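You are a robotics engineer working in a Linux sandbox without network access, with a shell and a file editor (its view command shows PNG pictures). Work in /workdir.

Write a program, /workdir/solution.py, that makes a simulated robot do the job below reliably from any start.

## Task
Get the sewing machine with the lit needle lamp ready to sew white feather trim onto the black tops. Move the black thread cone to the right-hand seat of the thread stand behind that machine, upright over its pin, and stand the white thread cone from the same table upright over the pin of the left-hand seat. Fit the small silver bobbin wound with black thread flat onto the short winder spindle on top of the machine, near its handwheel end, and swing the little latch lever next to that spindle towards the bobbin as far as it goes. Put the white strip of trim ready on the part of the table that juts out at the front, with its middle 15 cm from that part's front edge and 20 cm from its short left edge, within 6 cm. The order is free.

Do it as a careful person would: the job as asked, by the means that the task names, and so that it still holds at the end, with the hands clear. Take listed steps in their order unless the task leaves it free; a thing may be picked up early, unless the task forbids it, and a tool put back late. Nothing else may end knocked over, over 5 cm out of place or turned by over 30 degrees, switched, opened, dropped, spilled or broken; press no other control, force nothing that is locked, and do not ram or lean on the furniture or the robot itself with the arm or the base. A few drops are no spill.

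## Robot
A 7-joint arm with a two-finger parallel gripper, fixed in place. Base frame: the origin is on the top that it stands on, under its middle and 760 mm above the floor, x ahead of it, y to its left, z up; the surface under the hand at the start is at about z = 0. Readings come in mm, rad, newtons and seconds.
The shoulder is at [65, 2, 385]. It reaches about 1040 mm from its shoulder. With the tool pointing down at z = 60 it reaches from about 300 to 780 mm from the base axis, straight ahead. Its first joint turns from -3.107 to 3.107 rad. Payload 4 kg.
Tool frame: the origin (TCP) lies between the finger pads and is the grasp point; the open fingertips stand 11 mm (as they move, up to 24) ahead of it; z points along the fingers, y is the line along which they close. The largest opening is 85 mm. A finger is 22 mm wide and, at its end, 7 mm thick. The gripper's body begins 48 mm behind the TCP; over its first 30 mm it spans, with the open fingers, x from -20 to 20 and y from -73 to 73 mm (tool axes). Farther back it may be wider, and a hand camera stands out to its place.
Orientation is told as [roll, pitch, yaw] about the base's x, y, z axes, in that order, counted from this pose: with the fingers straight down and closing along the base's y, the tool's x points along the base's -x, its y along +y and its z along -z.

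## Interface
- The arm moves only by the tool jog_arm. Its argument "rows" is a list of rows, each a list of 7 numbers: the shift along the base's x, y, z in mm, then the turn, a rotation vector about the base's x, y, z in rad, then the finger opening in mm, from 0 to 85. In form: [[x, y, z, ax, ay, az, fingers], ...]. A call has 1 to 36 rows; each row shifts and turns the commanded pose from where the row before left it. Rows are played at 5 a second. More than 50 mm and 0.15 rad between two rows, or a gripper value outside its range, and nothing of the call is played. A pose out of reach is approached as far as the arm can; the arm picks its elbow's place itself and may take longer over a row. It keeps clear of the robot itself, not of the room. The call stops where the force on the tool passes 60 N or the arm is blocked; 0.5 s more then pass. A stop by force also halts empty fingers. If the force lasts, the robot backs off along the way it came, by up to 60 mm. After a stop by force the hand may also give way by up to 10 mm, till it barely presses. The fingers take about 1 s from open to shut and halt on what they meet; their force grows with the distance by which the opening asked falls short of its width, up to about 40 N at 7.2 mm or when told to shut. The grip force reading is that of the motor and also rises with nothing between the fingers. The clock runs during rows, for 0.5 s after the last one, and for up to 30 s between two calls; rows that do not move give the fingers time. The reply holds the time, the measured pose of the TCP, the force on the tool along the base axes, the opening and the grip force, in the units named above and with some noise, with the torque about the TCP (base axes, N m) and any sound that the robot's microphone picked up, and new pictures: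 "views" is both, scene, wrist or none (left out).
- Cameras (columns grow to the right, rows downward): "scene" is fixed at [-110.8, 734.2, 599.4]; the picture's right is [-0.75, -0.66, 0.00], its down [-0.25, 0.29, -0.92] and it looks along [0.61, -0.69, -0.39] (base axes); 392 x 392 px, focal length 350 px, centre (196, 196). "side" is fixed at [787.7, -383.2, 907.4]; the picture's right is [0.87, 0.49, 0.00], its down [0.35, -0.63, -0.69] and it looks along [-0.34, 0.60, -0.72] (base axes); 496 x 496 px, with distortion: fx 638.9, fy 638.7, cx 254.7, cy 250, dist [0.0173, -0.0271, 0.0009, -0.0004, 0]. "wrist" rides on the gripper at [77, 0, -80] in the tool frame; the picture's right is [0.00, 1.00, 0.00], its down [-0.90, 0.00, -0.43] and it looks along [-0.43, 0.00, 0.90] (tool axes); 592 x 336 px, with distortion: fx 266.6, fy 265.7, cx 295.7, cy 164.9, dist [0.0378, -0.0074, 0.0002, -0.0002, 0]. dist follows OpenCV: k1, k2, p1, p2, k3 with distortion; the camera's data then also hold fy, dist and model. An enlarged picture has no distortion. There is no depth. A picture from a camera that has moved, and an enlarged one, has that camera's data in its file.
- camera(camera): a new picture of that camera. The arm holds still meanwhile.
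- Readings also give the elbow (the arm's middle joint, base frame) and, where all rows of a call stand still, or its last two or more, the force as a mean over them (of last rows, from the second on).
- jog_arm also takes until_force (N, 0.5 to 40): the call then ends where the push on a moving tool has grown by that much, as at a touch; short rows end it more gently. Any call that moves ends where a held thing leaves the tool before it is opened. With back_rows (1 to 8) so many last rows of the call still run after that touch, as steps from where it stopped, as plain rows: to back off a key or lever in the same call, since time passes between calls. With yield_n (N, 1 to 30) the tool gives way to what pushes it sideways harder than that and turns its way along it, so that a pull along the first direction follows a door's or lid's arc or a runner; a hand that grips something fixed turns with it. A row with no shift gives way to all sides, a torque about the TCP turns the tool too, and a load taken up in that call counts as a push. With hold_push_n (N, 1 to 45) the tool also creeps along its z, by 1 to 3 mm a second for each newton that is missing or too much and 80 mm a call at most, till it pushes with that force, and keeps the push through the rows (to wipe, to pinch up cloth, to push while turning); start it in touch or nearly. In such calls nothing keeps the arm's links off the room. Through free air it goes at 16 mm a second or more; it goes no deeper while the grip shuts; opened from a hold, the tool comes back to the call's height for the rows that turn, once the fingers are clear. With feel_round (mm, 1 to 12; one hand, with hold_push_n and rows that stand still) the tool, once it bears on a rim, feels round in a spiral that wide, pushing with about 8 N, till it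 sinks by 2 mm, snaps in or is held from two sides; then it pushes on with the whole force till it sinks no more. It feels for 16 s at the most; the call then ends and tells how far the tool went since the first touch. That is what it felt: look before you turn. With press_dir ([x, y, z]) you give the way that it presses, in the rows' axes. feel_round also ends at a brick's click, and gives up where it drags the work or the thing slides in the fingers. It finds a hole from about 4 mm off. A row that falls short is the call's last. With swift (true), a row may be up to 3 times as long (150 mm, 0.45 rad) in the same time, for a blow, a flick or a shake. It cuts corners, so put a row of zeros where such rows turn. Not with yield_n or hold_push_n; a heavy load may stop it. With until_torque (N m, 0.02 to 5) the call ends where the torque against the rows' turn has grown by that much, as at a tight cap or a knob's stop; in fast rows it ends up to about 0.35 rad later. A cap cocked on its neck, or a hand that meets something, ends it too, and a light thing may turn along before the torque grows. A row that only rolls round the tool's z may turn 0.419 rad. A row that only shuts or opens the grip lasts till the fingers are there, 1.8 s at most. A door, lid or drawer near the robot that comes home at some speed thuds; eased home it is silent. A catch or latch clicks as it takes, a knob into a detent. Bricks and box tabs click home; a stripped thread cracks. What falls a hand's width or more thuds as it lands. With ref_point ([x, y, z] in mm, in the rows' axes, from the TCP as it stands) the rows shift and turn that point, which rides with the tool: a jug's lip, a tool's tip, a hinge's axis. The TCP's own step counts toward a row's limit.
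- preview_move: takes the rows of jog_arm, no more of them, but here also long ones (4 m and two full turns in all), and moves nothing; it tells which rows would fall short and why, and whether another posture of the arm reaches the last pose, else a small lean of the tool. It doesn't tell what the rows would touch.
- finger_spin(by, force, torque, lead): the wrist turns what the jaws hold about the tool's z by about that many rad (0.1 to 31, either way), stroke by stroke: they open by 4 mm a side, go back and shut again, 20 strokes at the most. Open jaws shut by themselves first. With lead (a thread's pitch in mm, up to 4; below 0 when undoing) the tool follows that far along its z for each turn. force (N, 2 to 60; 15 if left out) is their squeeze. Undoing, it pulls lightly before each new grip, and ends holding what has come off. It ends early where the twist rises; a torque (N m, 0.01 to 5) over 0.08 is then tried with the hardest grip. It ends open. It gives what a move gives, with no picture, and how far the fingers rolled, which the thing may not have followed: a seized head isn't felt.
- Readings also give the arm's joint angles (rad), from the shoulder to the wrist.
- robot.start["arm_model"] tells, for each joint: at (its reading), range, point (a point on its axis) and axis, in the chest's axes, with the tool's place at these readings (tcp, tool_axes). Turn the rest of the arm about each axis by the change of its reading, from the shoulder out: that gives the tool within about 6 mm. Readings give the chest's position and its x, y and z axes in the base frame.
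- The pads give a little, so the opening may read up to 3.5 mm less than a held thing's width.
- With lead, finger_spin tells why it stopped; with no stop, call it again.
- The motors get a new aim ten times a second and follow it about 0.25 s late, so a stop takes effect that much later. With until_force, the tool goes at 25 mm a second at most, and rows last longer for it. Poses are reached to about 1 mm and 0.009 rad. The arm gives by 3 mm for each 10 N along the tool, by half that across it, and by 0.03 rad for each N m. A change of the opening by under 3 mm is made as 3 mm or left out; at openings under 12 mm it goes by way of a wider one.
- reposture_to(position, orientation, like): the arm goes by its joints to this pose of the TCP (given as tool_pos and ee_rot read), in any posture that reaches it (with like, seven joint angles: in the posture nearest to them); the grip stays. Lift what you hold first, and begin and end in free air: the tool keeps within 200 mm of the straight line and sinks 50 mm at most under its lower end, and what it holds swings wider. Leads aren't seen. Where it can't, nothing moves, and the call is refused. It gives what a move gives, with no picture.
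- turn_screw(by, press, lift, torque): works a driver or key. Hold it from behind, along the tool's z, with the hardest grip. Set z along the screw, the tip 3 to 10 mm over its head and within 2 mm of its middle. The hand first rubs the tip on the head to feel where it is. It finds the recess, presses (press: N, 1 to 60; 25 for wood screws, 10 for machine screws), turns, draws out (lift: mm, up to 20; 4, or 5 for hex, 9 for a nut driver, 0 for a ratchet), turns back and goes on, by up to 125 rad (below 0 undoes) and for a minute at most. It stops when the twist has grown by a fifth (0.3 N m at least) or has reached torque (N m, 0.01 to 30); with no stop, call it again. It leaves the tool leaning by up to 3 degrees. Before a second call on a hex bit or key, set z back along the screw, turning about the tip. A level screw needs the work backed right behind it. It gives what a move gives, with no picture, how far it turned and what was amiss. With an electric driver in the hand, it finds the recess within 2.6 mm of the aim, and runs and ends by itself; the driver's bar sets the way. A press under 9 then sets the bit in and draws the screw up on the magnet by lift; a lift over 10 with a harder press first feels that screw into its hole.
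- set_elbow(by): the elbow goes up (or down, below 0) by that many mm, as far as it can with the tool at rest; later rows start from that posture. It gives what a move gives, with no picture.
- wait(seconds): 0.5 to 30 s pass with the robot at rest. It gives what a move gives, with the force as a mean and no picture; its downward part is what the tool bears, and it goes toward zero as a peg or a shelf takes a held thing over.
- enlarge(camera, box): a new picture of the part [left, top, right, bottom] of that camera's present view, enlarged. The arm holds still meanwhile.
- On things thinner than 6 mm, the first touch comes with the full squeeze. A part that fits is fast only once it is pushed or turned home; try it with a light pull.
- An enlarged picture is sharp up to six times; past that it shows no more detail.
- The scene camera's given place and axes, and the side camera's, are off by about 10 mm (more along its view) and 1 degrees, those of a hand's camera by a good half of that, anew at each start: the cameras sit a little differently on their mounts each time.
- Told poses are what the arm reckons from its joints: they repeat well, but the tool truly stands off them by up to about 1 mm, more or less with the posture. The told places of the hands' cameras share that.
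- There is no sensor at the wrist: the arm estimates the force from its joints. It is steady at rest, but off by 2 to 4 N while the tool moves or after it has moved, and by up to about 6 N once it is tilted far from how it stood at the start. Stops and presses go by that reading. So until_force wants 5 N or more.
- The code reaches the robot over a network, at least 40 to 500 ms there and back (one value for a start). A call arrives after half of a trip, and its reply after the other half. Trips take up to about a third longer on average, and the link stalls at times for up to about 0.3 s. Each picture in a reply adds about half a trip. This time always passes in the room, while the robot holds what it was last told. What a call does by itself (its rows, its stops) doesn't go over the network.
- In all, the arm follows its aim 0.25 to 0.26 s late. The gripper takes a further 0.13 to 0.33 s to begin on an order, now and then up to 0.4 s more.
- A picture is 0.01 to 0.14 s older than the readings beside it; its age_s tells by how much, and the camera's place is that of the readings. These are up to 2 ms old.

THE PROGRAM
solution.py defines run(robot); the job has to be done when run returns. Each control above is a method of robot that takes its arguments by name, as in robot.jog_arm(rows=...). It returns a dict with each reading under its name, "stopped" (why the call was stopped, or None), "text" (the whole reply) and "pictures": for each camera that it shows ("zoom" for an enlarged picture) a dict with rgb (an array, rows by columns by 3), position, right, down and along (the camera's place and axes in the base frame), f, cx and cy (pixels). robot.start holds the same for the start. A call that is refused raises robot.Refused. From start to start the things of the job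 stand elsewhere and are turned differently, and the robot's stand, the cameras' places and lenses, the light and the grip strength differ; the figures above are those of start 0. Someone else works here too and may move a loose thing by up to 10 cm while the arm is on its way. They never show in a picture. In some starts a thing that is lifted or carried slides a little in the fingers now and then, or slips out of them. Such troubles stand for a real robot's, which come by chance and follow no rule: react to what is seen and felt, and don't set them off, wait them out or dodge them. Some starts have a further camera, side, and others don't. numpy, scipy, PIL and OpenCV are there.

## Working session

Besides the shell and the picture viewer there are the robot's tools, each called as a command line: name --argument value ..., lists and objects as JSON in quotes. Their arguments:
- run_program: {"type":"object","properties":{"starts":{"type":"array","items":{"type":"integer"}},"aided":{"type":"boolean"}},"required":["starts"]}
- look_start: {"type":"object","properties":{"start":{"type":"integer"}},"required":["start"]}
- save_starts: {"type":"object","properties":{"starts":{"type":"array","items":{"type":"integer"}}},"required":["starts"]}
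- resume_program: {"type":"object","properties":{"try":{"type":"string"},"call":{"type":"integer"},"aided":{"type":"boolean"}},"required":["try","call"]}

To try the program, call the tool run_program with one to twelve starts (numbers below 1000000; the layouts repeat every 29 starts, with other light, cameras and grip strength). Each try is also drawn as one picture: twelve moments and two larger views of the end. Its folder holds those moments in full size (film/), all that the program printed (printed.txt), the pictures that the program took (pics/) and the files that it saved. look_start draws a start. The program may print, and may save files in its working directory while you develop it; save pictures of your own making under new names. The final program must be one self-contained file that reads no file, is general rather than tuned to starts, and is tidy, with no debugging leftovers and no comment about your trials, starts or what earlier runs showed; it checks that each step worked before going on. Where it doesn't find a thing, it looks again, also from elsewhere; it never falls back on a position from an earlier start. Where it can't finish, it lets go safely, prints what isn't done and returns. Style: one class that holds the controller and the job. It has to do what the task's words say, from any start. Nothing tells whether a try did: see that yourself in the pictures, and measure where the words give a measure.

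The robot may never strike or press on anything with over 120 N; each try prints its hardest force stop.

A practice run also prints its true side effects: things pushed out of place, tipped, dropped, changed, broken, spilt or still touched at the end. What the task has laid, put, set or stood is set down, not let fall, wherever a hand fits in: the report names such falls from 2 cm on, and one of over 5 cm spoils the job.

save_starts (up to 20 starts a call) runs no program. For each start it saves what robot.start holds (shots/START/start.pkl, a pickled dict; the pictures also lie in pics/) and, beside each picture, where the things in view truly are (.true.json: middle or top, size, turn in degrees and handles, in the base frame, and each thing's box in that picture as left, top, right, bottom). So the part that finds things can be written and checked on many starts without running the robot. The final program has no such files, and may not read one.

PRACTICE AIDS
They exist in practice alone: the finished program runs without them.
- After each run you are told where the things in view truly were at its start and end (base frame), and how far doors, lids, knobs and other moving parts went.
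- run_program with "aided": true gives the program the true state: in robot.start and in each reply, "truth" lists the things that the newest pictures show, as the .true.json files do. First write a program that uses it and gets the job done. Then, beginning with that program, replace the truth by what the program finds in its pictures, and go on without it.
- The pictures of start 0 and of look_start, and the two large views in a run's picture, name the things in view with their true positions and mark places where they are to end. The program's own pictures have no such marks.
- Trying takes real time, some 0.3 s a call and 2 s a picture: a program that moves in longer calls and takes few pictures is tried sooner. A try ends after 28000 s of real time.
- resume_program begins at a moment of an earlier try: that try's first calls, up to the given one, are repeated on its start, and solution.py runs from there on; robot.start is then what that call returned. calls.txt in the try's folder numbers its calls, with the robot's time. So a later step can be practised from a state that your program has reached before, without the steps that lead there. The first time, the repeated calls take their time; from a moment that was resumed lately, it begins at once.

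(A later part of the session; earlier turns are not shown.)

run_program --starts '[113,114,115,116,117,118,119,120,121,122,123,124]' --aided false

```text
start 113: the program ran to its end; ended at 296 s after 178 calls; force stops 0; side effects: none; picture: runs/049_start113/film.png
truly, at the start (base frame, mm): thread cone middle [725.0, 32.0, 318.0], turned -135.0 degrees; thread stand second seat top [583.0, -67.0, 260.0], turned -135.0 degrees; thread cone middle [389.0, 245.0, 58.0], turned 58.0 degrees; thread stand first seat top [725.0, 32.0, 260.0], turned -135.0 degrees; bobbin middle [436.0, 336.0, 5.0], turned 30.0 degrees; winder spindle top [647.0, 272.0, 226.0], turned -135.0 degrees; bobbin winder latch middle [629.0, 248.0, 233.0], turned to 0.0 degrees (shut 0.0, open 26.0); feather trim middle [212.0, 141.0, 1.0], its own corners [[114.0, 222.0, 1.0], [296.0, 46.0, 2.0], [315.0, 70.0, 1.0], [137.0, 241.0, 1.0]], 100% lying open; sewing table front strip top [134.0, 120.0, 0.0], turned -135.0 degrees; handwheel middle [547.0, 172.0, 150.0], turned to 0.0 degrees (shut 0.0, open 360.0); power switch middle [561.0, 277.0, 176.0], turned to 14.0 degrees (shut -14.0, open 14.0); winder spindle middle [647.0, 272.0, 225.0], turned to 0.0 degrees (shut 0.0, open 360.0); needle lamp button middle [585.0, 300.0, 176.0], slid to -0.0 (shut 0.0, open 3.0)
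truly, at the end (base frame, mm): thread cone middle [586.0, -69.0, 318.0], turned -134.0 degrees; thread stand second seat top [583.0, -67.0, 260.0], turned -135.0 degrees; thread cone middle [727.0, 31.0, 318.0], turned 57.0 degrees; thread stand first seat top [725.0, 32.0, 260.0], turned -135.0 degrees; bobbin middle [647.0, 272.0, 231.0], turned 22.0 degrees; winder spindle top [647.0, 272.0, 226.0], turned -135.0 degrees; bobbin winder latch middle [635.0, 251.0, 233.0], turned to 26.0 degrees (shut 0.0, open 26.0); feather trim middle [457.0, 415.0, 1.0], its own corners [[370.0, 323.0, 1.0], [558.0, 491.0, 1.0], [536.0, 511.0, 1.0], [353.0, 348.0, 1.0]], 100% lying open; sewing table front strip top [134.0, 120.0, 0.0], turned -135.0 degrees; sew button middle [606.0, 321.0, 176.0], slid to -0.0 (shut 0.0, open 3.0); needle lamp button middle [585.0, 300.0, 176.0], slid to -0.0 (shut 0.0, open 3.0); power switch middle [561.0, 277.0, 176.0], turned to 14.0 degrees (shut -14.0, open 14.0); winder spindle middle [647.0, 272.0, 225.0], turned to 0.3 degrees (shut 0.0, open 360.0); stitch length dial middle [582.0, 295.0, 98.0], turned to 0.0 degrees (shut -90.0, open 90.0); handwheel middle [547.0, 172.0, 150.0], turned to 0.0 degrees (shut 0.0, open 360.0); reverse lever middle [552.0, 297.0, 56.0], turned to -0.0 degrees (shut 0.0, open 24.0)
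truly, parts that move: bobbin winder latch turns from 0 (shut) to 26 (open) degrees: 0 at the start, 0 to 26 on the way, 26 at the end; handwheel turns from 0 (shut) to 360 (open) degrees: 0 at the start, 0 to 0 on the way, 0 at the end; power switch turns from -14 (shut) to 14 (open) degrees: 14 at the start, 14 to 14 on the way, 14 at the end; winder spindle turns from 0 (shut) to 360 (open) degrees: 0 at the start, -0.3 to 0.3 on the way, 0.3 at the end; needle lamp button slides from 0 (shut) to 3 (open) mm: -0 at the start, -0 to -0 on the way, -0 at the end; sew button slides from 0 (shut) to 3 (open) mm: -0 at the start, -0 to -0 on the way, -0 at the end; stitch length dial turns from -90 (shut) to 90 (open) degrees: 0 at the start, 0 to 0 on the way, 0 at the end; pre-tension knob turns from 0 (shut) to 180 (open) degrees: 90 at the start, 90 to 90 on the way, 90 at the end
the white cone: it slipped out of the fingers
The machine is ready.

start 114: the program ran to its end; ended at 391 s after 244 calls; force stops 0; side effects: bobbin black on the floor; picture: runs/049_start114/film.png
truly, at the start (base frame, mm): thread cone middle [725.0, 32.0, 318.0], turned -135.0 degrees; thread stand second seat top [583.0, -67.0, 260.0], turned -135.0 degrees; thread cone middle [278.0, 375.0, 58.0], turned 102.0 degrees; thread stand first seat top [725.0, 32.0, 260.0], turned -135.0 degrees; bobbin middle [457.0, 296.0, 5.0], turned 93.0 degrees; winder spindle top [647.0, 272.0, 226.0], turned -135.0 degrees; bobbin winder latch middle [629.0, 248.0, 233.0], turned to 0.0 degrees (shut 0.0, open 26.0); feather trim middle [212.0, 141.0, 1.0], its own corners [[114.0, 222.0, 1.0], [296.0, 46.0, 2.0], [315.0, 70.0, 1.0], [137.0, 241.0, 1.0]], 100%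 lying open; sewing table front strip top [134.0, 120.0, 0.0], turned -135.0 degrees; power switch middle [561.0, 277.0, 176.0], turned to 14.0 degrees (shut -14.0, open 14.0)
truly, at the end (base frame, mm): thread cone middle [584.0, -69.0, 318.0], turned -134.0 degrees; thread stand second seat top [583.0, -67.0, 260.0], turned -135.0 degrees; thread cone middle [725.0, 31.0, 318.0], turned 101.0 degrees; thread stand first seat top [725.0, 32.0, 260.0], turned -135.0 degrees; bobbin middle [617.0, 897.0, -755.0], turned -155.0 degrees; winder spindle top [647.0, 272.0, 226.0], turned -135.0 degrees; bobbin winder latch middle [635.0, 251.0, 233.0], turned to 26.0 degrees (shut 0.0, open 26.0); feather trim middle [456.0, 413.0, 1.0], its own corners [[372.0, 318.0, 1.0], [555.0, 492.0, 1.0], [532.0, 512.0, 1.0], [354.0, 342.0, 1.0]], 100% lying open; sewing table front strip top [134.0, 120.0, 0.0], turned -135.0 degrees; sew button middle [606.0, 321.0, 176.0], slid to -0.0 (shut 0.0, open 3.0); needle lamp button middle [585.0, 300.0, 176.0], slid to -0.0 (shut 0.0, open 3.0); power switch middle [561.0, 277.0, 176.0], turned to 14.0 degrees (shut -14.0, open 14.0); winder spindle middle [647.0, 272.0, 225.0], turned to 0.0 degrees (shut 0.0, open 360.0); stitch length dial middle [582.0, 295.0, 98.0], turned to 0.0 degrees (shut -90.0, open 90.0); pre-tension knob middle [760.0, 462.0, 188.0], turned to 90.0 degrees (shut 0.0, open 180.0); handwheel middle [547.0, 172.0, 150.0], turned to 0.0 degrees (shut 0.0, open 360.0)
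truly, parts that move: bobbin winder latch turns from 0 (shut) to 26 (open) degrees: 0 at the start, 0 to 26 on the way, 26 at the end; power switch turns from -14 (shut) to 14 (open) degrees: 14 at the start, 14 to 14 on the way, 14 at the end; winder spindle turns from 0 (shut) to 360 (open) degrees: 0 at the start, 0 to 0 on the way, 0 at the end; needle lamp button slides from 0 (shut) to 3 (open) mm: -0 at the start, -0 to -0 on the way, -0 at the end; handwheel turns from 0 (shut) to 360 (open) degrees: 0 at the start, 0 to 0 on the way, 0 at the end; sew button slides from 0 (shut) to 3 (open) mm: -0 at the start, -0 to -0 on the way, -0 at the end; stitch length dial turns from -90 (shut) to 90 (open) degrees: 0 at the start, 0 to 0 on the way, 0 at the end; reverse lever turns from 0 (shut) to 24 (open) degrees: -0 at the start, -0 to -0 on the way, -0 at the end
the bobbin: it slipped out of the fingers
the bobbin: it is not to be seen
the bobbin: it is not to be seen
the bobbin: it is not to be seen
the bobbin: it is not to be seen
Not done: the bobbin.

start 115: the program ran to its end; ended at 278 s after 163 calls; force stops 0; side effects: none; picture: runs/049_start115/film.png
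truly, at the start (base frame, mm): thread cone middle [725.0, 32.0, 318.0], turned -135.0 degrees; thread stand second seat top [583.0, -67.0, 260.0], turned -135.0 degrees; thread cone middle [390.0, 242.0, 58.0], turned 51.0 degrees; thread stand first seat top [725.0, 32.0, 260.0], turned -135.0 degrees; bobbin middle [477.0, 288.0, 5.0], turned 76.0 degrees; winder spindle top [647.0, 272.0, 226.0], turned -135.0 degrees; bobbin winder latch middle [629.0, 248.0, 233.0], turned to 0.0 degrees (shut 0.0, open 26.0); feather trim middle [212.0, 141.0, 1.0], its own corners [[114.0, 222.0, 1.0], [296.0, 46.0, 2.0], [315.0, 70.0, 1.0], [137.0, 241.0, 1.0]], 100% lying open; sewing table front strip top [134.0, 120.0, 0.0], turned -135.0 degrees
truly, at the end (base frame, mm): thread cone middle [582.0, -67.0, 318.0], turned -140.0 degrees; thread stand second seat top [583.0, -67.0, 260.0], turned -135.0 degrees; thread cone middle [724.0, 31.0, 318.0], turned 51.0 degrees; thread stand first seat top [725.0, 32.0, 260.0], turned -135.0 degrees; bobbin middle [647.0, 272.0, 231.0], turned 67.0 degrees; winder spindle top [647.0, 272.0, 226.0], turned -135.0 degrees; bobbin winder latch middle [635.0, 251.0, 233.0], turned to 26.0 degrees (shut 0.0, open 26.0); feather trim middle [458.0, 414.0, 1.0], its own corners [[373.0, 320.0, 1.0], [558.0, 492.0, 1.0], [535.0, 512.0, 1.0], [355.0, 343.0, 1.0]], 100% lying open; sewing table front strip top [134.0, 120.0, 0.0], turned -135.0 degrees; sew button middle [606.0, 321.0, 176.0], slid to -0.0 (shut 0.0, open 3.0); needle lamp button middle [585.0, 300.0, 176.0], slid to -0.0 (shut 0.0, open 3.0); power switch middle [561.0, 277.0, 176.0], turned to 14.0 degrees (shut -14.0, open 14.0); winder spindle middle [647.0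, 272.0, 225.0], turned to -1.1 degrees (shut 0.0, open 360.0); stitch length dial middle [582.0, 295.0, 98.0], turned to 0.0 degrees (shut -90.0, open 90.0); pre-tension knob middle [760.0, 462.0, 188.0], turned to 90.0 degrees (shut 0.0, open 180.0); handwheel middle [547.0, 172.0, 150.0], turned to 0.0 degrees (shut 0.0, open 360.0)
truly, parts that move: bobbin winder latch turns from 0 (shut) to 26 (open) degrees: 0 at the start, 0 to 26 on the way, 26 at the end; power switch turns from -14 (shut) to 14 (open) degrees: 14 at the start, 14 to 14 on the way, 14 at the end; handwheel turns from 0 (shut) to 360 (open) degrees: 0 at the start, 0 to 0 on the way, 0 at the end; winder spindle turns from 0 (shut) to 360 (open) degrees: 0 at the start, -1.1 to 0 on the way, -1.1 at the end; needle lamp button slides from 0 (shut) to 3 (open) mm: -0 at the start, -0 to -0 on the way, -0 at the end; sew button slides from 0 (shut) to 3 (open) mm: -0 at the start, -0 to -0 on the way, -0 at the end; stitch length dial turns from -90 (shut) to 90 (open) degrees: 0 at the start, 0 to 0 on the way, 0 at the end; pre-tension knob turns from 0 (shut) to 180 (open) degrees: 90 at the start, 90 to 90 on the way, 90 at the end
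The machine is ready.

start 116: the program ran to its end; ended at 231 s after 157 calls; force stops 0; side effects: none; picture: runs/049_start116/film.png
truly, at the start (base frame, mm): thread cone middle [725.0, 32.0, 318.0], turned -135.0 degrees; thread stand second seat top [583.0, -67.0, 260.0], turned -135.0 degrees; thread cone middle [310.0, 304.0, 58.0], turned 16.0 degrees; thread stand first seat top [725.0, 32.0, 260.0], turned -135.0 degrees; bobbin middle [371.0, 415.0, 5.0], turned -126.0 degrees; winder spindle top [647.0, 272.0, 226.0], turned -135.0 degrees; bobbin winder latch middle [629.0, 248.0, 233.0], turned to 0.0 degrees (shut 0.0, open 26.0); feather trim middle [212.0, 141.0, 1.0], its own corners [[114.0, 222.0, 1.0], [296.0, 46.0, 2.0], [315.0, 70.0, 1.0], [137.0, 241.0, 1.0]], 100% lying open; sewing table front strip top [134.0, 120.0, 0.0], turned -135.0 degrees
truly, at the end (base frame, mm): thread cone middle [583.0, -66.0, 318.0], turned -135.0 degrees; thread stand second seat top [583.0, -67.0, 260.0], turned -135.0 degrees; thread cone middle [727.0, 30.0, 318.0], turned 16.0 degrees; thread stand first seat top [725.0, 32.0, 260.0], turned -135.0 degrees; bobbin middle [647.0, 273.0, 231.0], turned -125.0 degrees; winder spindle top [647.0, 272.0, 226.0], turned -135.0 degrees; bobbin winder latch middle [635.0, 251.0, 233.0], turned to 26.0 degrees (shut 0.0, open 26.0); feather trim middle [456.0, 413.0, 1.0], its own corners [[368.0, 323.0, 1.0], [561.0, 483.0, 1.0], [541.0, 505.0, 1.0], [351.0, 348.0, 1.0]], 100% lying open; sewing table front strip top [134.0, 120.0, 0.0], turned -135.0 degrees; sew button middle [606.0, 321.0, 176.0], slid to -0.0 (shut 0.0, open 3.0); needle lamp button middle [585.0, 300.0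, 176.0], slid to -0.0 (shut 0.0, open 3.0); power switch middle [561.0, 277.0, 176.0], turned to 14.0 degrees (shut -14.0, open 14.0); winder spindle middle [647.0, 272.0, 225.0], turned to 7.6 degrees (shut 0.0, open 360.0); stitch length dial middle [582.0, 295.0, 98.0], turned to 0.0 degrees (shut -90.0, open 90.0); handwheel middle [547.0, 172.0, 150.0], turned to 0.0 degrees (shut 0.0, open 360.0); reverse lever middle [552.0, 297.0, 56.0], turned to -0.0 degrees (shut 0.0, open 24.0)
truly, parts that move: bobbin winder latch turns from 0 (shut) to 26 (open) degrees: 0 at the start, 0 to 26 on the way, 26 at the end; handwheel turns from 0 (shut) to 360 (open) degrees: 0 at the start, 0 to 0 on the way, 0 at the end; winder spindle turns from 0 (shut) to 360 (open) degrees: 0 at the start, 0 to 7.6 on the way, 7.6 at the end; power switch turns from -14 (shut) to 14 (open) degrees: 14 at the start, 14 to 14 on the way, 14 at the end; needle lamp button slides from 0 (shut) to 3 (open) mm: -0 at the start, -0 to -0 on the way, -0 at the end; stitch length dial turns from -90 (shut) to 90 (open) degrees: 0 at the start, 0 to 0 on the way, 0 at the end; pre-tension knob turns from 0 (shut) to 180 (open) degrees: 90 at the start, 90 to 90 on the way, 90 at the end; reverse lever turns from 0 (shut) to 24 (open) degrees: -0 at the start, -0 to -0 on the way, -0 at the end
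The machine is ready.

start 117: the program ran to its end; ended at 246 s after 170 calls; force stops 0; side effects: none; picture: runs/049_start117/film.png
truly, at the start (base frame, mm): thread cone middle [725.0, 32.0, 318.0], turned -135.0 degrees; thread stand second seat top [583.0, -67.0, 260.0], turned -135.0 degrees; thread cone middle [320.0, 383.0, 58.0], turned -109.0 degrees; thread stand first seat top [725.0, 32.0, 260.0], turned -135.0 degrees; bobbin middle [486.0, 301.0, 5.0], turned -51.0 degrees; winder spindle top [647.0, 272.0, 226.0], turned -135.0 degrees; bobbin winder latch middle [629.0, 248.0, 233.0], turned to 0.0 degrees (shut 0.0, open 26.0); feather trim middle [212.0, 141.0, 1.0], its own corners [[114.0, 222.0, 1.0], [296.0, 46.0, 2.0], [315.0, 70.0, 1.0], [137.0, 241.0, 1.0]], 100% lying open; sewing table front strip top [134.0, 120.0, 0.0], turned -135.0 degrees
truly, at the end (base frame, mm): thread cone middle [587.0, -70.0, 318.0], turned -138.0 degrees; thread stand second seat top [583.0, -67.0, 260.0], turned -135.0 degrees; thread cone middle [726.0, 31.0, 318.0], turned -110.0 degrees; thread stand first seat top [725.0, 32.0, 260.0], turned -135.0 degrees; bobbin middle [646.0, 272.0, 231.0], turned -51.0 degrees; winder spindle top [647.0, 272.0, 226.0], turned -135.0 degrees; bobbin winder latch middle [635.0, 251.0, 233.0], turned to 26.0 degrees (shut 0.0, open 26.0); feather trim middle [455.0, 415.0, 1.0], its own corners [[371.0, 320.0, 1.0], [554.0, 494.0, 1.0], [532.0, 513.0, 1.0], [353.0, 344.0, 1.0]], 100% lying open; sewing table front strip top [134.0, 120.0, 0.0], turned -135.0 degrees; sew button middle [606.0, 321.0, 176.0], slid to -0.0 (shut 0.0, open 3.0); needle lamp button middle [585.0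, 300.0, 176.0], slid to -0.0 (shut 0.0, open 3.0); power switch middle [561.0, 277.0, 176.0], turned to 14.0 degrees (shut -14.0, open 14.0); winder spindle middle [647.0, 272.0, 225.0], turned to -6.1 degrees (shut 0.0, open 360.0); stitch length dial middle [582.0, 295.0, 98.0], turned to 0.0 degrees (shut -90.0, open 90.0); pre-tension knob middle [760.0, 462.0, 188.0], turned to 90.0 degrees (shut 0.0, open 180.0); handwheel middle [547.0, 172.0, 150.0], turned to 0.0 degrees (shut 0.0, open 360.0)
truly, parts that move: bobbin winder latch turns from 0 (shut) to 26 (open) degrees: 0 at the start, 0 to 26 on the way, 26 at the end; power switch turns from -14 (shut) to 14 (open) degrees: 14 at the start, 14 to 14 on the way, 14 at the end; winder spindle turns from 0 (shut) to 360 (open) degrees: 0 at the start, -6.1 to 1.2 on the way, -6.1 at the end; needle lamp button slides from 0 (shut) to 3 (open) mm: -0 at the start, -0 to -0 on the way, -0 at the end; handwheel turns from 0 (shut) to 360 (open) degrees: 0 at the start, 0 to 0 on the way, 0 at the end; sew button slides from 0 (shut) to 3 (open) mm: -0 at the start, -0 to -0 on the way, -0 at the end; stitch length dial turns from -90 (shut) to 90 (open) degrees: 0 at the start, 0 to 0 on the way, 0 at the end; pre-tension knob turns from 0 (shut) to 180 (open) degrees: 90 at the start, 90 to 90 on the way, 90 at the end
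the white cone: the cone is no longer where it was
The machine is ready.

start 118: the program ran to its end; ended at 280 s after 161 calls; force stops 0; side effects: none; picture: runs/049_start118/film.png
truly, at the start (base frame, mm): thread cone middle [725.0, 32.0, 318.0], turned -135.0 degrees; thread stand second seat top [583.0, -67.0, 260.0], turned -135.0 degrees; thread cone middle [335.0, 345.0, 58.0], turned -144.0 degrees; thread stand first seat top [725.0, 32.0, 260.0], turned -135.0 degrees; bobbin middle [469.0, 345.0, 5.0], turned 52.0 degrees; winder spindle top [647.0, 272.0, 226.0], turned -135.0 degrees; bobbin winder latch middle [629.0, 248.0, 233.0], turned to 0.0 degrees (shut 0.0, open 26.0); feather trim middle [212.0, 141.0, 1.0], its own corners [[114.0, 222.0, 1.0], [296.0, 46.0, 2.0], [315.0, 70.0, 1.0], [137.0, 241.0, 1.0]], 100% lying open; sewing table front strip top [134.0, 120.0, 0.0], turned -135.0 degrees
truly, at the end (base frame, mm): thread cone middle [584.0, -69.0, 318.0], turned -135.0 degrees; thread stand second seat top [583.0, -67.0, 260.0], turned -135.0 degrees; thread cone middle [726.0, 31.0, 318.0], turned -146.0 degrees; thread stand first seat top [725.0, 32.0, 260.0], turned -135.0 degrees; bobbin middle [647.0, 272.0, 231.0], turned 53.0 degrees; winder spindle top [647.0, 272.0, 226.0], turned -135.0 degrees; bobbin winder latch middle [635.0, 251.0, 233.0], turned to 26.0 degrees (shut 0.0, open 26.0); feather trim middle [457.0, 415.0, 1.0], its own corners [[374.0, 320.0, 1.0], [555.0, 495.0, 1.0], [533.0, 514.0, 1.0], [355.0, 343.0, 1.0]], 100% lying open; sewing table front strip top [134.0, 120.0, 0.0], turned -135.0 degrees; sew button middle [606.0, 321.0, 176.0], slid to -0.0 (shut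 0.0, open 3.0); needle lamp button middle [585.0, 300.0, 176.0], slid to -0.0 (shut 0.0, open 3.0); power switch middle [561.0, 277.0, 176.0], turned to 14.0 degrees (shut -14.0, open 14.0); winder spindle middle [647.0, 272.0, 225.0], turned to -4.6 degrees (shut 0.0, open 360.0); stitch length dial middle [582.0, 295.0, 98.0], turned to 0.0 degrees (shut -90.0, open 90.0); pre-tension knob middle [760.0, 462.0, 188.0], turned to 90.0 degrees (shut 0.0, open 180.0); handwheel middle [547.0, 172.0, 150.0], turned to 0.0 degrees (shut 0.0, open 360.0)
truly, parts that move: bobbin winder latch turns from 0 (shut) to 26 (open) degrees: 0 at the start, 0 to 26 on the way, 26 at the end; power switch turns from -14 (shut) to 14 (open) degrees: 14 at the start, 14 to 14 on the way, 14 at the end; handwheel turns from 0 (shut) to 360 (open) degrees: 0 at the start, 0 to 0 on the way, 0 at the end; winder spindle turns from 0 (shut) to 360 (open) degrees: 0 at the start, -6.1 to 0 on the way, -4.6 at the end; needle lamp button slides from 0 (shut) to 3 (open) mm: -0 at the start, -0 to -0 on the way, -0 at the end; sew button slides from 0 (shut) to 3 (open) mm: -0 at the start, -0 to -0 on the way, -0 at the end; stitch length dial turns from -90 (shut) to 90 (open) degrees: 0 at the start, 0 to 0 on the way, 0 at the end; pre-tension knob turns from 0 (shut) to 180 (open) degrees: 90 at the start, 90 to 90 on the way, 90 at the end
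The machine is ready.

start 119: the program ran to its end; ended at 225 s after 151 calls; force stops 0; side effects: none; picture: runs/049_start119/film.png
truly, at the start (base frame, mm): thread cone middle [760.0, 67.0, 318.0], turned -135.0 degrees; thread stand second seat top [619.0, -32.0, 260.0], turned -135.0 degrees; thread cone middle [329.0, 369.0, 58.0], turned -154.0 degrees; thread stand first seat top [760.0, 67.0, 260.0], turned -135.0 degrees; bobbin middle [531.0, 361.0, 5.0], turned -138.0 degrees; winder spindle top [682.0, 308.0, 226.0], turned -135.0 degrees; bobbin winder latch middle [664.0, 283.0, 233.0], turned to 0.0 degrees (shut 0.0, open 26.0); feather trim middle [247.0, 177.0, 1.0], its own corners [[149.0, 257.0, 1.0], [332.0, 82.0, 2.0], [350.0, 106.0, 1.0], [172.0, 276.0, 1.0]], 100% lying open; sewing table front strip top [170.0, 156.0, 0.0], turned -135.0 degrees
truly, at the end (base frame, mm): thread cone middle [620.0, -34.0, 318.0], turned -135.0 degrees; thread stand second seat top [619.0, -32.0, 260.0], turned -135.0 degrees; thread cone middle [763.0, 64.0, 318.0], turned -151.0 degrees; thread stand first seat top [760.0, 67.0, 260.0], turned -135.0 degrees; bobbin middle [683.0, 308.0, 231.0], turned -158.0 degrees; winder spindle top [682.0, 308.0, 226.0], turned -135.0 degrees; bobbin winder latch middle [670.0, 286.0, 233.0], turned to 26.0 degrees (shut 0.0, open 26.0); feather trim middle [494.0, 453.0, 1.0], its own corners [[408.0, 360.0, 1.0], [595.0, 529.0, 1.0], [573.0, 549.0, 1.0], [390.0, 384.0, 1.0]], 100% lying open; sewing table front strip top [170.0, 156.0, 0.0], turned -135.0 degrees; power switch middle [596.0, 312.0, 176.0], turned to 14.0 degrees (shut -14.0, open 14.0); needle lamp button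 middle [621.0, 335.0, 176.0], slid to -0.0 (shut 0.0, open 3.0); sew button middle [641.0, 356.0, 176.0], slid to -0.0 (shut 0.0, open 3.0); winder spindle middle [682.0, 308.0, 225.0], turned to -0.9 degrees (shut 0.0, open 360.0); handwheel middle [582.0, 207.0, 150.0], turned to 0.0 degrees (shut 0.0, open 360.0); stitch length dial middle [617.0, 331.0, 98.0], turned to 0.0 degrees (shut -90.0, open 90.0); reverse lever middle [588.0, 332.0, 56.0], turned to -0.0 degrees (shut 0.0, open 24.0)
truly, parts that move: bobbin winder latch turns from 0 (shut) to 26 (open) degrees: 0 at the start, 0 to 26 on the way, 26 at the end; handwheel turns from 0 (shut) to 360 (open) degrees: 0 at the start, 0 to 0 on the way, 0 at the end; power switch turns from -14 (shut) to 14 (open) degrees: 14 at the start, 14 to 14 on the way, 14 at the end; winder spindle turns from 0 (shut) to 360 (open) degrees: 0 at the start, -0.9 to 0 on the way, -0.9 at the end; needle lamp button slides from 0 (shut) to 3 (open) mm: -0 at the start, -0 to -0 on the way, -0 at the end; sew button slides from 0 (shut) to 3 (open) mm: -0 at the start, -0 to -0 on the way, -0 at the end; stitch length dial turns from -90 (shut) to 90 (open) degrees: 0 at the start, 0 to 0 on the way, 0 at the end; pre-tension knob turns from 0 (shut) to 180 (open) degrees: 90 at the start, 90 to 90 on the way, 90 at the end
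The machine is ready.

start 120: the program ran to its end; ended at 314 s after 192 calls; force stops 0; side effects: none; picture: runs/049_start120/film.png
truly, at the start (base frame, mm): thread cone middle [725.0, 32.0, 318.0], turned -135.0 degrees; thread stand second seat top [583.0, -67.0, 260.0], turned -135.0 degrees; thread cone middle [349.0, 339.0, 58.0], turned -93.0 degrees; thread stand first seat top [725.0, 32.0, 260.0], turned -135.0 degrees; bobbin middle [432.0, 387.0, 5.0], turned -128.0 degrees; winder spindle top [647.0, 272.0, 226.0], turned -135.0 degrees; bobbin winder latch middle [629.0, 248.0, 233.0], turned to 0.0 degrees (shut 0.0, open 26.0); feather trim middle [212.0, 141.0, 1.0], its own corners [[114.0, 222.0, 1.0], [296.0, 46.0, 2.0], [315.0, 70.0, 1.0], [137.0, 241.0, 1.0]], 100% lying open; sewing table front strip top [134.0, 120.0, 0.0], turned -135.0 degrees; power switch middle [561.0, 277.0, 176.0], turned to 14.0 degrees (shut -14.0, open 14.0); winder spindle middle [647.0, 272.0, 225.0], turned to 0.0 degrees (shut 0.0, open 360.0); needle lamp button middle [585.0, 300.0, 176.0], slid to -0.0 (shut 0.0, open 3.0); handwheel middle [547.0, 172.0, 150.0], turned to 0.0 degrees (shut 0.0, open 360.0); sew button middle [606.0, 321.0, 176.0], slid to -0.0 (shut 0.0, open 3.0); stitch length dial middle [582.0, 295.0, 98.0], turned to 0.0 degrees (shut -90.0, open 90.0)
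truly, at the end (base frame, mm): thread cone middle [584.0, -68.0, 318.0], turned -140.0 degrees; thread stand second seat top [583.0, -67.0, 260.0], turned -135.0 degrees; thread cone middle [728.0, 29.0, 318.0], turned -94.0 degrees; thread stand first seat top [725.0, 32.0, 260.0], turned -135.0 degrees; bobbin middle [647.0, 273.0, 231.0], turned -111.0 degrees; winder spindle top [647.0, 272.0, 226.0], turned -135.0 degrees; bobbin winder latch middle [635.0, 251.0, 233.0], turned to 26.0 degrees (shut 0.0, open 26.0); feather trim middle [457.0, 415.0, 1.0], its own corners [[371.0, 322.0, 1.0], [557.0, 491.0, 1.0], [535.0, 512.0, 1.0], [353.0, 346.0, 1.0]], 100% lying open; sewing table front strip top [134.0, 120.0, 0.0], turned -135.0 degrees; sew button middle [606.0, 321.0, 176.0], slid to -0.0 (shut 0.0, open 3.0); needle lamp button middle [585.0, 300.0, 176.0], slid to -0.0 (shut 0.0, open 3.0); power switch middle [561.0, 277.0, 176.0], turned to 14.0 degrees (shut -14.0, open 14.0); winder spindle middle [647.0, 272.0, 225.0], turned to -0.9 degrees (shut 0.0, open 360.0); stitch length dial middle [582.0, 295.0, 98.0], turned to 0.0 degrees (shut -90.0, open 90.0); pre-tension knob middle [760.0, 462.0, 188.0], turned to 90.0 degrees (shut 0.0, open 180.0); handwheel middle [547.0, 172.0, 150.0], turned to 0.0 degrees (shut 0.0, open 360.0)
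truly, parts that move: bobbin winder latch turns from 0 (shut) to 26 (open) degrees: 0 at the start, 0 to 26 on the way, 26 at the end; power switch turns from -14 (shut) to 14 (open) degrees: 14 at the start, 14 to 14 on the way, 14 at the end; winder spindle turns from 0 (shut) to 360 (open) degrees: 0 at the start, -0.9 to 0 on the way, -0.9 at the end; needle lamp button slides from 0 (shut) to 3 (open) mm: -0 at the start, -0 to -0 on the way, -0 at the end; handwheel turns from 0 (shut) to 360 (open) degrees: 0 at the start, 0 to 0 on the way, 0 at the end; sew button slides from 0 (shut) to 3 (open) mm: -0 at the start, -0 to -0 on the way, -0 at the end; stitch length dial turns from -90 (shut) to 90 (open) degrees: 0 at the start, 0 to 0 on the way, 0 at the end; pre-tension knob turns from 0 (shut) to 180 (open) degrees: 90 at the start, 90 to 90 on the way, 90 at the end
the black cone: it slipped out of the fingers
the bobbin: it slipped out of the fingers
The machine is ready.

start 121: the program ran to its end; ended at 347 s after 209 calls; force stops 0; side effects: sewer winder spindle was changed; picture: runs/049_start121/film.png
truly, at the start (base frame, mm): thread cone middle [725.0, 32.0, 318.0], turned -135.0 degrees; thread stand second seat top [583.0, -67.0, 260.0], turned -135.0 degrees; thread cone middle [279.0, 371.0, 58.0], turned 79.0 degrees; thread stand first seat top [725.0, 32.0, 260.0], turned -135.0 degrees; bobbin middle [367.0, 401.0, 5.0], turned 79.0 degrees; winder spindle top [647.0, 272.0, 226.0], turned -135.0 degrees; bobbin winder latch middle [629.0, 248.0, 233.0], turned to 0.0 degrees (shut 0.0, open 26.0); feather trim middle [212.0, 141.0, 1.0], its own corners [[114.0, 222.0, 1.0], [296.0, 46.0, 2.0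], [315.0, 70.0, 1.0], [137.0, 241.0, 1.0]], 100% lying open; sewing table front strip top [134.0, 120.0, 0.0], turned -135.0 degrees; handwheel middle [547.0, 172.0, 150.0], turned to 0.0 degrees (shut 0.0, open 360.0)
truly, at the end (base frame, mm): thread cone middle [584.0, -67.0, 318.0], turned -135.0 degrees; thread stand second seat top [583.0, -67.0, 260.0], turned -135.0 degrees; thread cone middle [725.0, 31.0, 318.0], turned 80.0 degrees; thread stand first seat top [725.0, 32.0, 260.0], turned -135.0 degrees; bobbin middle [647.0, 273.0, 231.0], turned 67.0 degrees; winder spindle top [647.0, 272.0, 226.0], turned -135.0 degrees; bobbin winder latch middle [635.0, 251.0, 233.0], turned to 26.0 degrees (shut 0.0, open 26.0); feather trim middle [461.0, 414.0, 1.0], its own corners [[372.0, 327.0, 1.0], [569.0, 477.0, 1.0], [551.0, 501.0, 1.0], [355.0, 351.0, 1.0]], 100% lying open; sewing table front strip top [134.0, 120.0, 0.0], turned -135.0 degrees; sew button middle [606.0, 321.0, 176.0], slid to -0.0 (shut 0.0, open 3.0); needle lamp button middle [585.0, 300.0, 176.0], slid to -0.0 (shut 0.0, open 3.0); power switch middle [561.0, 277.0, 176.0], turned to 14.0 degrees (shut -14.0, open 14.0); winder spindle middle [647.0, 272.0, 225.0], turned to 204.8 degrees (shut 0.0, open 360.0); stitch length dial middle [582.0, 295.0, 98.0], turned to 0.0 degrees (shut -90.0, open 90.0); pre-tension knob middle [760.0, 462.0, 188.0], turned to 90.0 degrees (shut 0.0, open 180.0); handwheel middle [547.0, 172.0, 150.0], turned to 0.0 degrees (shut 0.0, open 360.0)
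truly, parts that move: bobbin winder latch turns from 0 (shut) to 26 (open) degrees: 0 at the start, 0 to 26 on the way, 26 at the end; handwheel turns from 0 (shut) to 360 (open) degrees: 0 at the start, 0 to 0 on the way, 0 at the end; power switch turns from -14 (shut) to 14 (open) degrees: 14 at the start, 14 to 14 on the way, 14 at the end; winder spindle turns from 0 (shut) to 360 (open) degrees: 0 at the start, 0 to 205.3 on the way, 204.8 at the end; needle lamp button slides from 0 (shut) to 3 (open) mm: -0 at the start, -0 to -0 on the way, -0 at the end; sew button slides from 0 (shut) to 3 (open) mm: -0 at the start, -0 to -0 on the way, -0 at the end; stitch length dial turns from -90 (shut) to 90 (open) degrees: 0 at the start, 0 to 0 on the way, 0 at the end; pre-tension knob turns from 0 (shut) to 180 (open) degrees: 90 at the start, 90 to 90 on the way, 90 at the end
the white cone: the cone is no longer where it was
The machine is ready.

start 122: the program ran to its end; ended at 268 s after 178 calls; force stops 0; side effects: none; picture: runs/049_start122/film.png
truly, at the start (base frame, mm): thread cone middle [760.0, 67.0, 318.0], turned -135.0 degrees; thread stand second seat top [619.0, -32.0, 260.0], turned -135.0 degrees; thread cone middle [334.0, 360.0, 58.0], turned 165.0 degrees; thread stand first seat top [760.0, 67.0, 260.0], turned -135.0 degrees; bobbin middle [391.0, 453.0, 5.0], turned -109.0 degrees; winder spindle top [682.0, 308.0, 226.0], turned -135.0 degrees; bobbin winder latch middle [664.0, 283.0, 233.0], turned to 0.0 degrees (shut 0.0, open 26.0); feather trim middle [247.0, 177.0, 1.0], its own corners [[149.0, 257.0, 1.0], [332.0, 82.0, 2.0], [350.0, 106.0, 1.0], [172.0, 276.0, 1.0]], 100% lying open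; sewing table front strip top [170.0, 156.0, 0.0], turned -135.0 degrees
truly, at the end (base frame, mm): 
truly, parts that move: bobbin winder latch turns from 0 (shut) to 26 (open) degrees: 0 at the start, 0 to 0 on the way, 0 at the end; handwheel turns from 0 (shut) to 360 (open) degrees: 0 at the start, 0 to 0 on the way, 0 at the end; power switch turns from -14 (shut) to 14 (open) degrees: 14 at the start, 14 to 14 on the way, 14 at the end; winder spindle turns from 0 (shut) to 360 (open) degrees: 0 at the start, -0.3 to 0 on the way, -0.3 at the end; sew button slides from 0 (shut) to 3 (open) mm: -0 at the start, -0 to -0 on the way, -0 at the end; needle lamp button slides from 0 (shut) to 3 (open) mm: -0 at the start, -0 to -0 on the way, -0 at the end; stitch length dial turns from -90 (shut) to 90 (open) degrees: 0 at the start, 0 to 0 on the way, 0 at the end; pre-tension knob turns from 0 (shut) to 180 (open) degrees: 90 at the start, 90 to 90 on the way, 90 at the end
the bobbin: it slipped out of the fingers
The machine is ready.

start 123: the program ran to its end; ended at 238 s after 154 calls; force stops 0; side effects: none; picture: runs/049_start123/film.png
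truly, at the start (base frame, mm): thread cone middle [725.0, 32.0, 318.0], turned -135.0 degrees; thread stand second seat top [583.0, -67.0, 260.0], turned -135.0 degrees; thread cone middle [361.0, 337.0, 58.0], turned 49.0 degrees; thread stand first seat top [725.0, 32.0, 260.0], turned -135.0 degrees; bobbin middle [446.0, 318.0, 5.0], turned -64.0 degrees; winder spindle top [647.0, 272.0, 226.0], turned -135.0 degrees; bobbin winder latch middle [629.0, 248.0, 233.0], turned to 0.0 degrees (shut 0.0, open 26.0); feather trim middle [212.0, 141.0, 1.0], its own corners [[114.0, 222.0, 1.0], [296.0, 46.0, 2.0], [315.0, 70.0, 1.0], [137.0, 241.0, 1.0]], 100% lying open; sewing table front strip top [134.0, 120.0, 0.0], turned -135.0 degrees; power switch middle [561.0, 277.0, 176.0], turned to 14.0 degrees (shut -14.0, open 14.0); needle lamp button middle [585.0, 300.0, 176.0], slid to -0.0 (shut 0.0, open 3.0); winder spindle middle [647.0, 272.0, 225.0], turned to 0.0 degrees (shut 0.0, open 360.0); sew button middle [606.0, 321.0, 176.0], slid to -0.0 (shut 0.0, open 3.0); handwheel middle [547.0, 172.0, 150.0], turned to 0.0 degrees (shut 0.0, open 360.0)
truly, at the end (base frame, mm): thread cone middle [585.0, -67.0, 318.0], turned -135.0 degrees; thread stand second seat top [583.0, -67.0, 260.0], turned -135.0 degrees; thread cone middle [728.0, 31.0, 318.0], turned 49.0 degrees; thread stand first seat top [725.0, 32.0, 260.0], turned -135.0 degrees; bobbin middle [647.0, 272.0, 231.0], turned -68.0 degrees; winder spindle top [647.0, 272.0, 226.0], turned -135.0 degrees; bobbin winder latch middle [635.0, 251.0, 233.0], turned to 26.0 degrees (shut 0.0, open 26.0); feather trim middle [458.0, 411.0, 1.0], its own corners [[365.0, 328.0, 1.0], [566.0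, 474.0, 1.0], [547.0, 497.0, 1.0], [350.0, 354.0, 1.0]], 100% lying open; sewing table front strip top [134.0, 120.0, 0.0], turned -135.0 degrees; sew button middle [606.0, 321.0, 176.0], slid to -0.0 (shut 0.0, open 3.0); needle lamp button middle [585.0, 300.0, 176.0], slid to -0.0 (shut 0.0, open 3.0); power switch middle [561.0, 277.0, 176.0], turned to 14.0 degrees (shut -14.0, open 14.0); winder spindle middle [647.0, 272.0, 225.0], turned to -0.3 degrees (shut 0.0, open 360.0); stitch length dial middle [582.0, 295.0, 98.0], turned to 0.0 degrees (shut -90.0, open 90.0); pre-tension knob middle [760.0, 462.0, 188.0], turned to 90.0 degrees (shut 0.0, open 180.0); handwheel middle [547.0, 172.0, 150.0], turned to 0.0 degrees (shut 0.0, open 360.0)
truly, parts that move: bobbin winder latch turns from 0 (shut) to 26 (open) degrees: 0 at the start, 0 to 26 on the way, 26 at the end; power switch turns from -14 (shut) to 14 (open) degrees: 14 at the start, 14 to 14 on the way, 14 at the end; needle lamp button slides from 0 (shut) to 3 (open) mm: -0 at the start, -0 to -0 on the way, -0 at the end; winder spindle turns from 0 (shut) to 360 (open) degrees: 0 at the start, -0.3 to 0 on the way, -0.3 at the end; sew button slides from 0 (shut) to 3 (open) mm: -0 at the start, -0 to -0 on the way, -0 at the end; handwheel turns from 0 (shut) to 360 (open) degrees: 0 at the start, 0 to 0 on the way, 0 at the end; stitch length dial turns from -90 (shut) to 90 (open) degrees: 0 at the start, 0 to 0 on the way, 0 at the end; pre-tension knob turns from 0 (shut) to 180 (open) degrees: 90 at the start, 90 to 90 on the way, 90 at the end
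The machine is ready.

start 124: the program ran to its end; ended at 220 s after 157 calls; force stops 0; side effects: none; picture: runs/049_start124/film.png
truly, at the start (base frame, mm): thread cone middle [725.0, 32.0, 318.0], turned -135.0 degrees; thread stand second seat top [583.0, -67.0, 260.0], turned -135.0 degrees; thread cone middle [317.0, 397.0, 58.0], turned -180.0 degrees; thread stand first seat top [725.0, 32.0, 260.0], turned -135.0 degrees; bobbin middle [394.0, 435.0, 5.0], turned 152.0 degrees; winder spindle top [647.0, 272.0, 226.0], turned -135.0 degrees; bobbin winder latch middle [629.0, 248.0, 233.0], turned to 0.0 degrees (shut 0.0, open 26.0); feather trim middle [212.0, 141.0, 1.0], its own corners [[114.0, 222.0, 1.0], [296.0, 46.0, 2.0], [315.0, 70.0, 1.0], [137.0, 241.0, 1.0]], 100% lying open; sewing table front strip top [134.0, 120.0, 0.0], turned -135.0 degrees; power switch middle [561.0, 277.0, 176.0], turned to 14.0 degrees (shut -14.0, open 14.0); winder spindle middle [647.0, 272.0, 225.0], turned to 0.0 degrees (shut 0.0, open 360.0); needle lamp button middle [585.0, 300.0, 176.0], slid to -0.0 (shut 0.0, open 3.0); handwheel middle [547.0, 172.0, 150.0], turned to 0.0 degrees (shut 0.0, open 360.0); sew button middle [606.0, 321.0, 176.0], slid to -0.0 (shut 0.0, open 3.0)
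truly, at the end (base frame, mm): thread cone middle [584.0, -69.0, 318.0], turned -135.0 degrees; thread stand second seat top [583.0, -67.0, 260.0], turned -135.0 degrees; thread cone middle [725.0, 30.0, 318.0], turned -180.0 degrees; thread stand first seat top [725.0, 32.0, 260.0], turned -135.0 degrees; bobbin middle [647.0, 273.0, 231.0], turned 157.0 degrees; winder spindle top [647.0, 272.0, 226.0], turned -135.0 degrees; bobbin winder latch middle [635.0, 251.0, 233.0], turned to 26.0 degrees (shut 0.0, open 26.0); feather trim middle [458.0, 416.0, 1.0], its own corners [[374.0, 321.0, 1.0], [558.0, 494.0, 1.0], [536.0, 514.0, 1.0], [356.0, 345.0, 1.0]], 100% lying open; sewing table front strip top [134.0, 120.0, 0.0], turned -135.0 degrees; sew button middle [606.0, 321.0, 176.0], slid to -0.0 (shut 0.0, open 3.0); needle lamp button middle [585.0, 300.0, 176.0], slid to -0.0 (shut 0.0, open 3.0); power switch middle [561.0, 277.0, 176.0], turned to 14.0 degrees (shut -14.0, open 14.0); winder spindle middle [647.0, 272.0, 225.0], turned to -5.8 degrees (shut 0.0, open 360.0); stitch length dial middle [582.0, 295.0, 98.0], turned to 0.0 degrees (shut -90.0, open 90.0); pre-tension knob middle [760.0, 462.0, 188.0], turned to 90.0 degrees (shut 0.0, open 180.0); handwheel middle [547.0, 172.0, 150.0], turned to 0.0 degrees (shut 0.0, open 360.0)
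truly, parts that move: bobbin winder latch turns from 0 (shut) to 26 (open) degrees: 0 at the start, 0 to 26 on the way, 26 at the end; power switch turns from -14 (shut) to 14 (open) degrees: 14 at the start, 14 to 14 on the way, 14 at the end; winder spindle turns from 0 (shut) to 360 (open) degrees: 0 at the start, -5.8 to 0 on the way, -5.8 at the end; needle lamp button slides from 0 (shut) to 3 (open) mm: -0 at the start, -0 to -0 on the way, -0 at the end; handwheel turns from 0 (shut) to 360 (open) degrees: 0 at the start, 0 to 0 on the way, 0 at the end; sew button slides from 0 (shut) to 3 (open) mm: -0 at the start, -0 to -0 on the way, -0 at the end; stitch length dial turns from -90 (shut) to 90 (open) degrees: 0 at the start, 0 to 0 on the way, 0 at the end; pre-tension knob turns from 0 (shut) to 180 (open) degrees: 90 at the start, 90 to 90 on the way, 90 at the end
The machine is ready.
```

View /workdir/runs/049_start122/film.png

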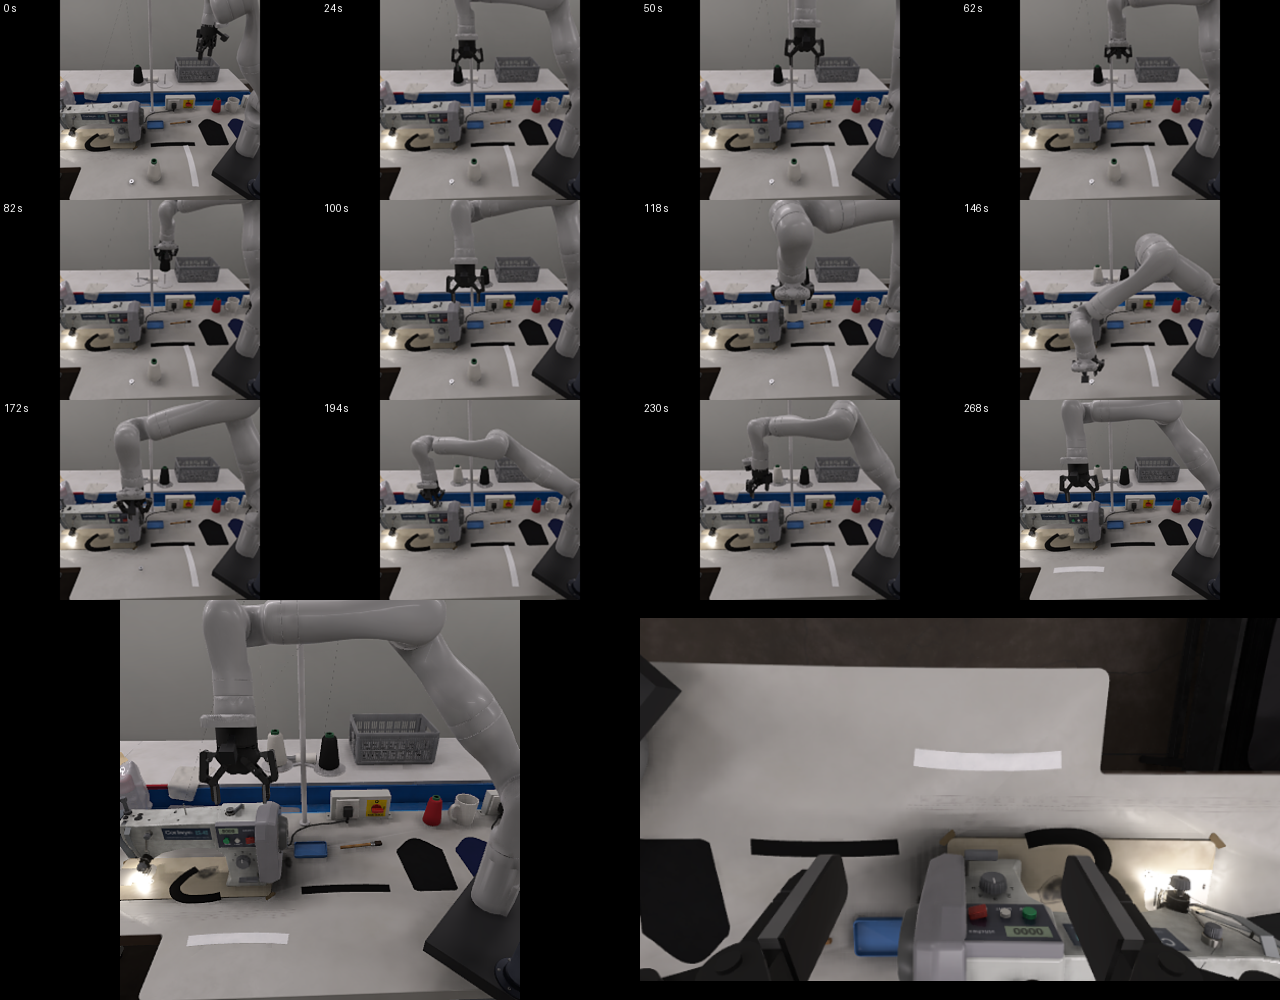

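```bash
cd /workdir; tail -62 runs/049_start122/calls.txt | tr '\n' ';'; echo; ls runs/049_start122/pics | tail -30 | tr '\n' ' '; ls runs/049_start122/film; cat runs/049_start122/printed.txt
```

```text
117 169.2 s jog_arm;118 169.3 s camera;119 169.5 s enlarge;120 172.1 s jog_arm;121 174.1 s jog_arm;122 174.3 s enlarge;123 175.3 s jog_arm;124 176.2 s jog_arm;125 176.3 s enlarge;126 177.4 s jog_arm;127 178.6 s jog_arm;128 179.4 s jog_arm;129 181.2 s jog_arm;130 182.5 s jog_arm;131 182.6 s enlarge;132 183.9 s jog_arm;133 186.7 s jog_arm;134 189.4 s jog_arm;135 189.5 s enlarge;136 190.5 s jog_arm;137 194.2 s jog_arm;138 195.6 s jog_arm;139 196.6 s jog_arm;140 197.4 s jog_arm;141 197.6 s enlarge;142 198.9 s jog_arm;143 201.7 s jog_arm;144 204.3 s jog_arm;145 204.4 s enlarge;146 207.4 s jog_arm;147 210.0 s jog_arm;148 212.7 s jog_arm;149 213.6 s jog_arm;150 217.5 s jog_arm;151 221.8 s jog_arm;152 222.6 s jog_arm;153 223.6 s jog_arm;154 225.1 s jog_arm;155 227.8 s jog_arm;156 230.4 s jog_arm;157 230.5 s enlarge;158 233.7 s jog_arm;159 236.3 s jog_arm;160 236.4 s camera;161 238.3 s jog_arm;162 238.4 s camera;163 243.2 s jog_arm;164 244.6 s jog_arm;165 244.7 s camera;166 245.6 s jog_arm;167 246.9 s jog_arm;168 247.0 s camera;169 250.0 s jog_arm;170 251.2 s jog_arm;171 253.8 s jog_arm;172 255.6 s jog_arm;173 259.6 s jog_arm;174 263.1 s jog_arm;175 264.2 s jog_arm;176 266.1 s jog_arm;177 267.6 s jog_arm;178 267.7 s camera;
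138_zoom.json 138_zoom.png 140_wrist.json 140_wrist.png 141_zoom.json 141_zoom.png 145_zoom.json 145_zoom.png 148_zoom.json 148_zoom.png 155_zoom.json 155_zoom.png 159_zoom.json 159_zoom.png 166_zoom.json 166_zoom.png 170_zoom.json 170_zoom.png 185_zoom.json 185_zoom.png 188_wrist.json 188_wrist.png 190_wrist.json 190_wrist.png 194_wrist.json 194_wrist.png 197_wrist.json 197_wrist.png 208_wrist.json 208_wrist.png 00_0s.png
01_24s.png
02_50s.png
03_62s.png
04_82s.png
05_100s.png
06_118s.png
07_146s.png
08_172s.png
09_194s.png
10_230s.png
11_268s.png
the bobbin: it slipped out of the fingers
The machine is ready.
```

```bash
cd /workdir; python - <<'EOF'
import cv2,numpy as np,glob
a=[cv2.resize(cv2.imread(f'runs/049_start122/pics/{n}_zoom.png'),(592,336)) for n in (166,170,185)]
z=sorted(glob.glob('runs/049_start119/pics/*_zoom.png'))[-3:]; print(z)
b=[cv2.resize(cv2.imread(f),(592,336)) for f in z]
cv2.imwrite('dev/a.png',np.vstack([np.hstack(a),np.hstack(b)]))
EOF
```

```text
['runs/049_start119/pics/137_zoom.png', 'runs/049_start119/pics/141_zoom.png', 'runs/049_start119/pics/156_zoom.png']
```

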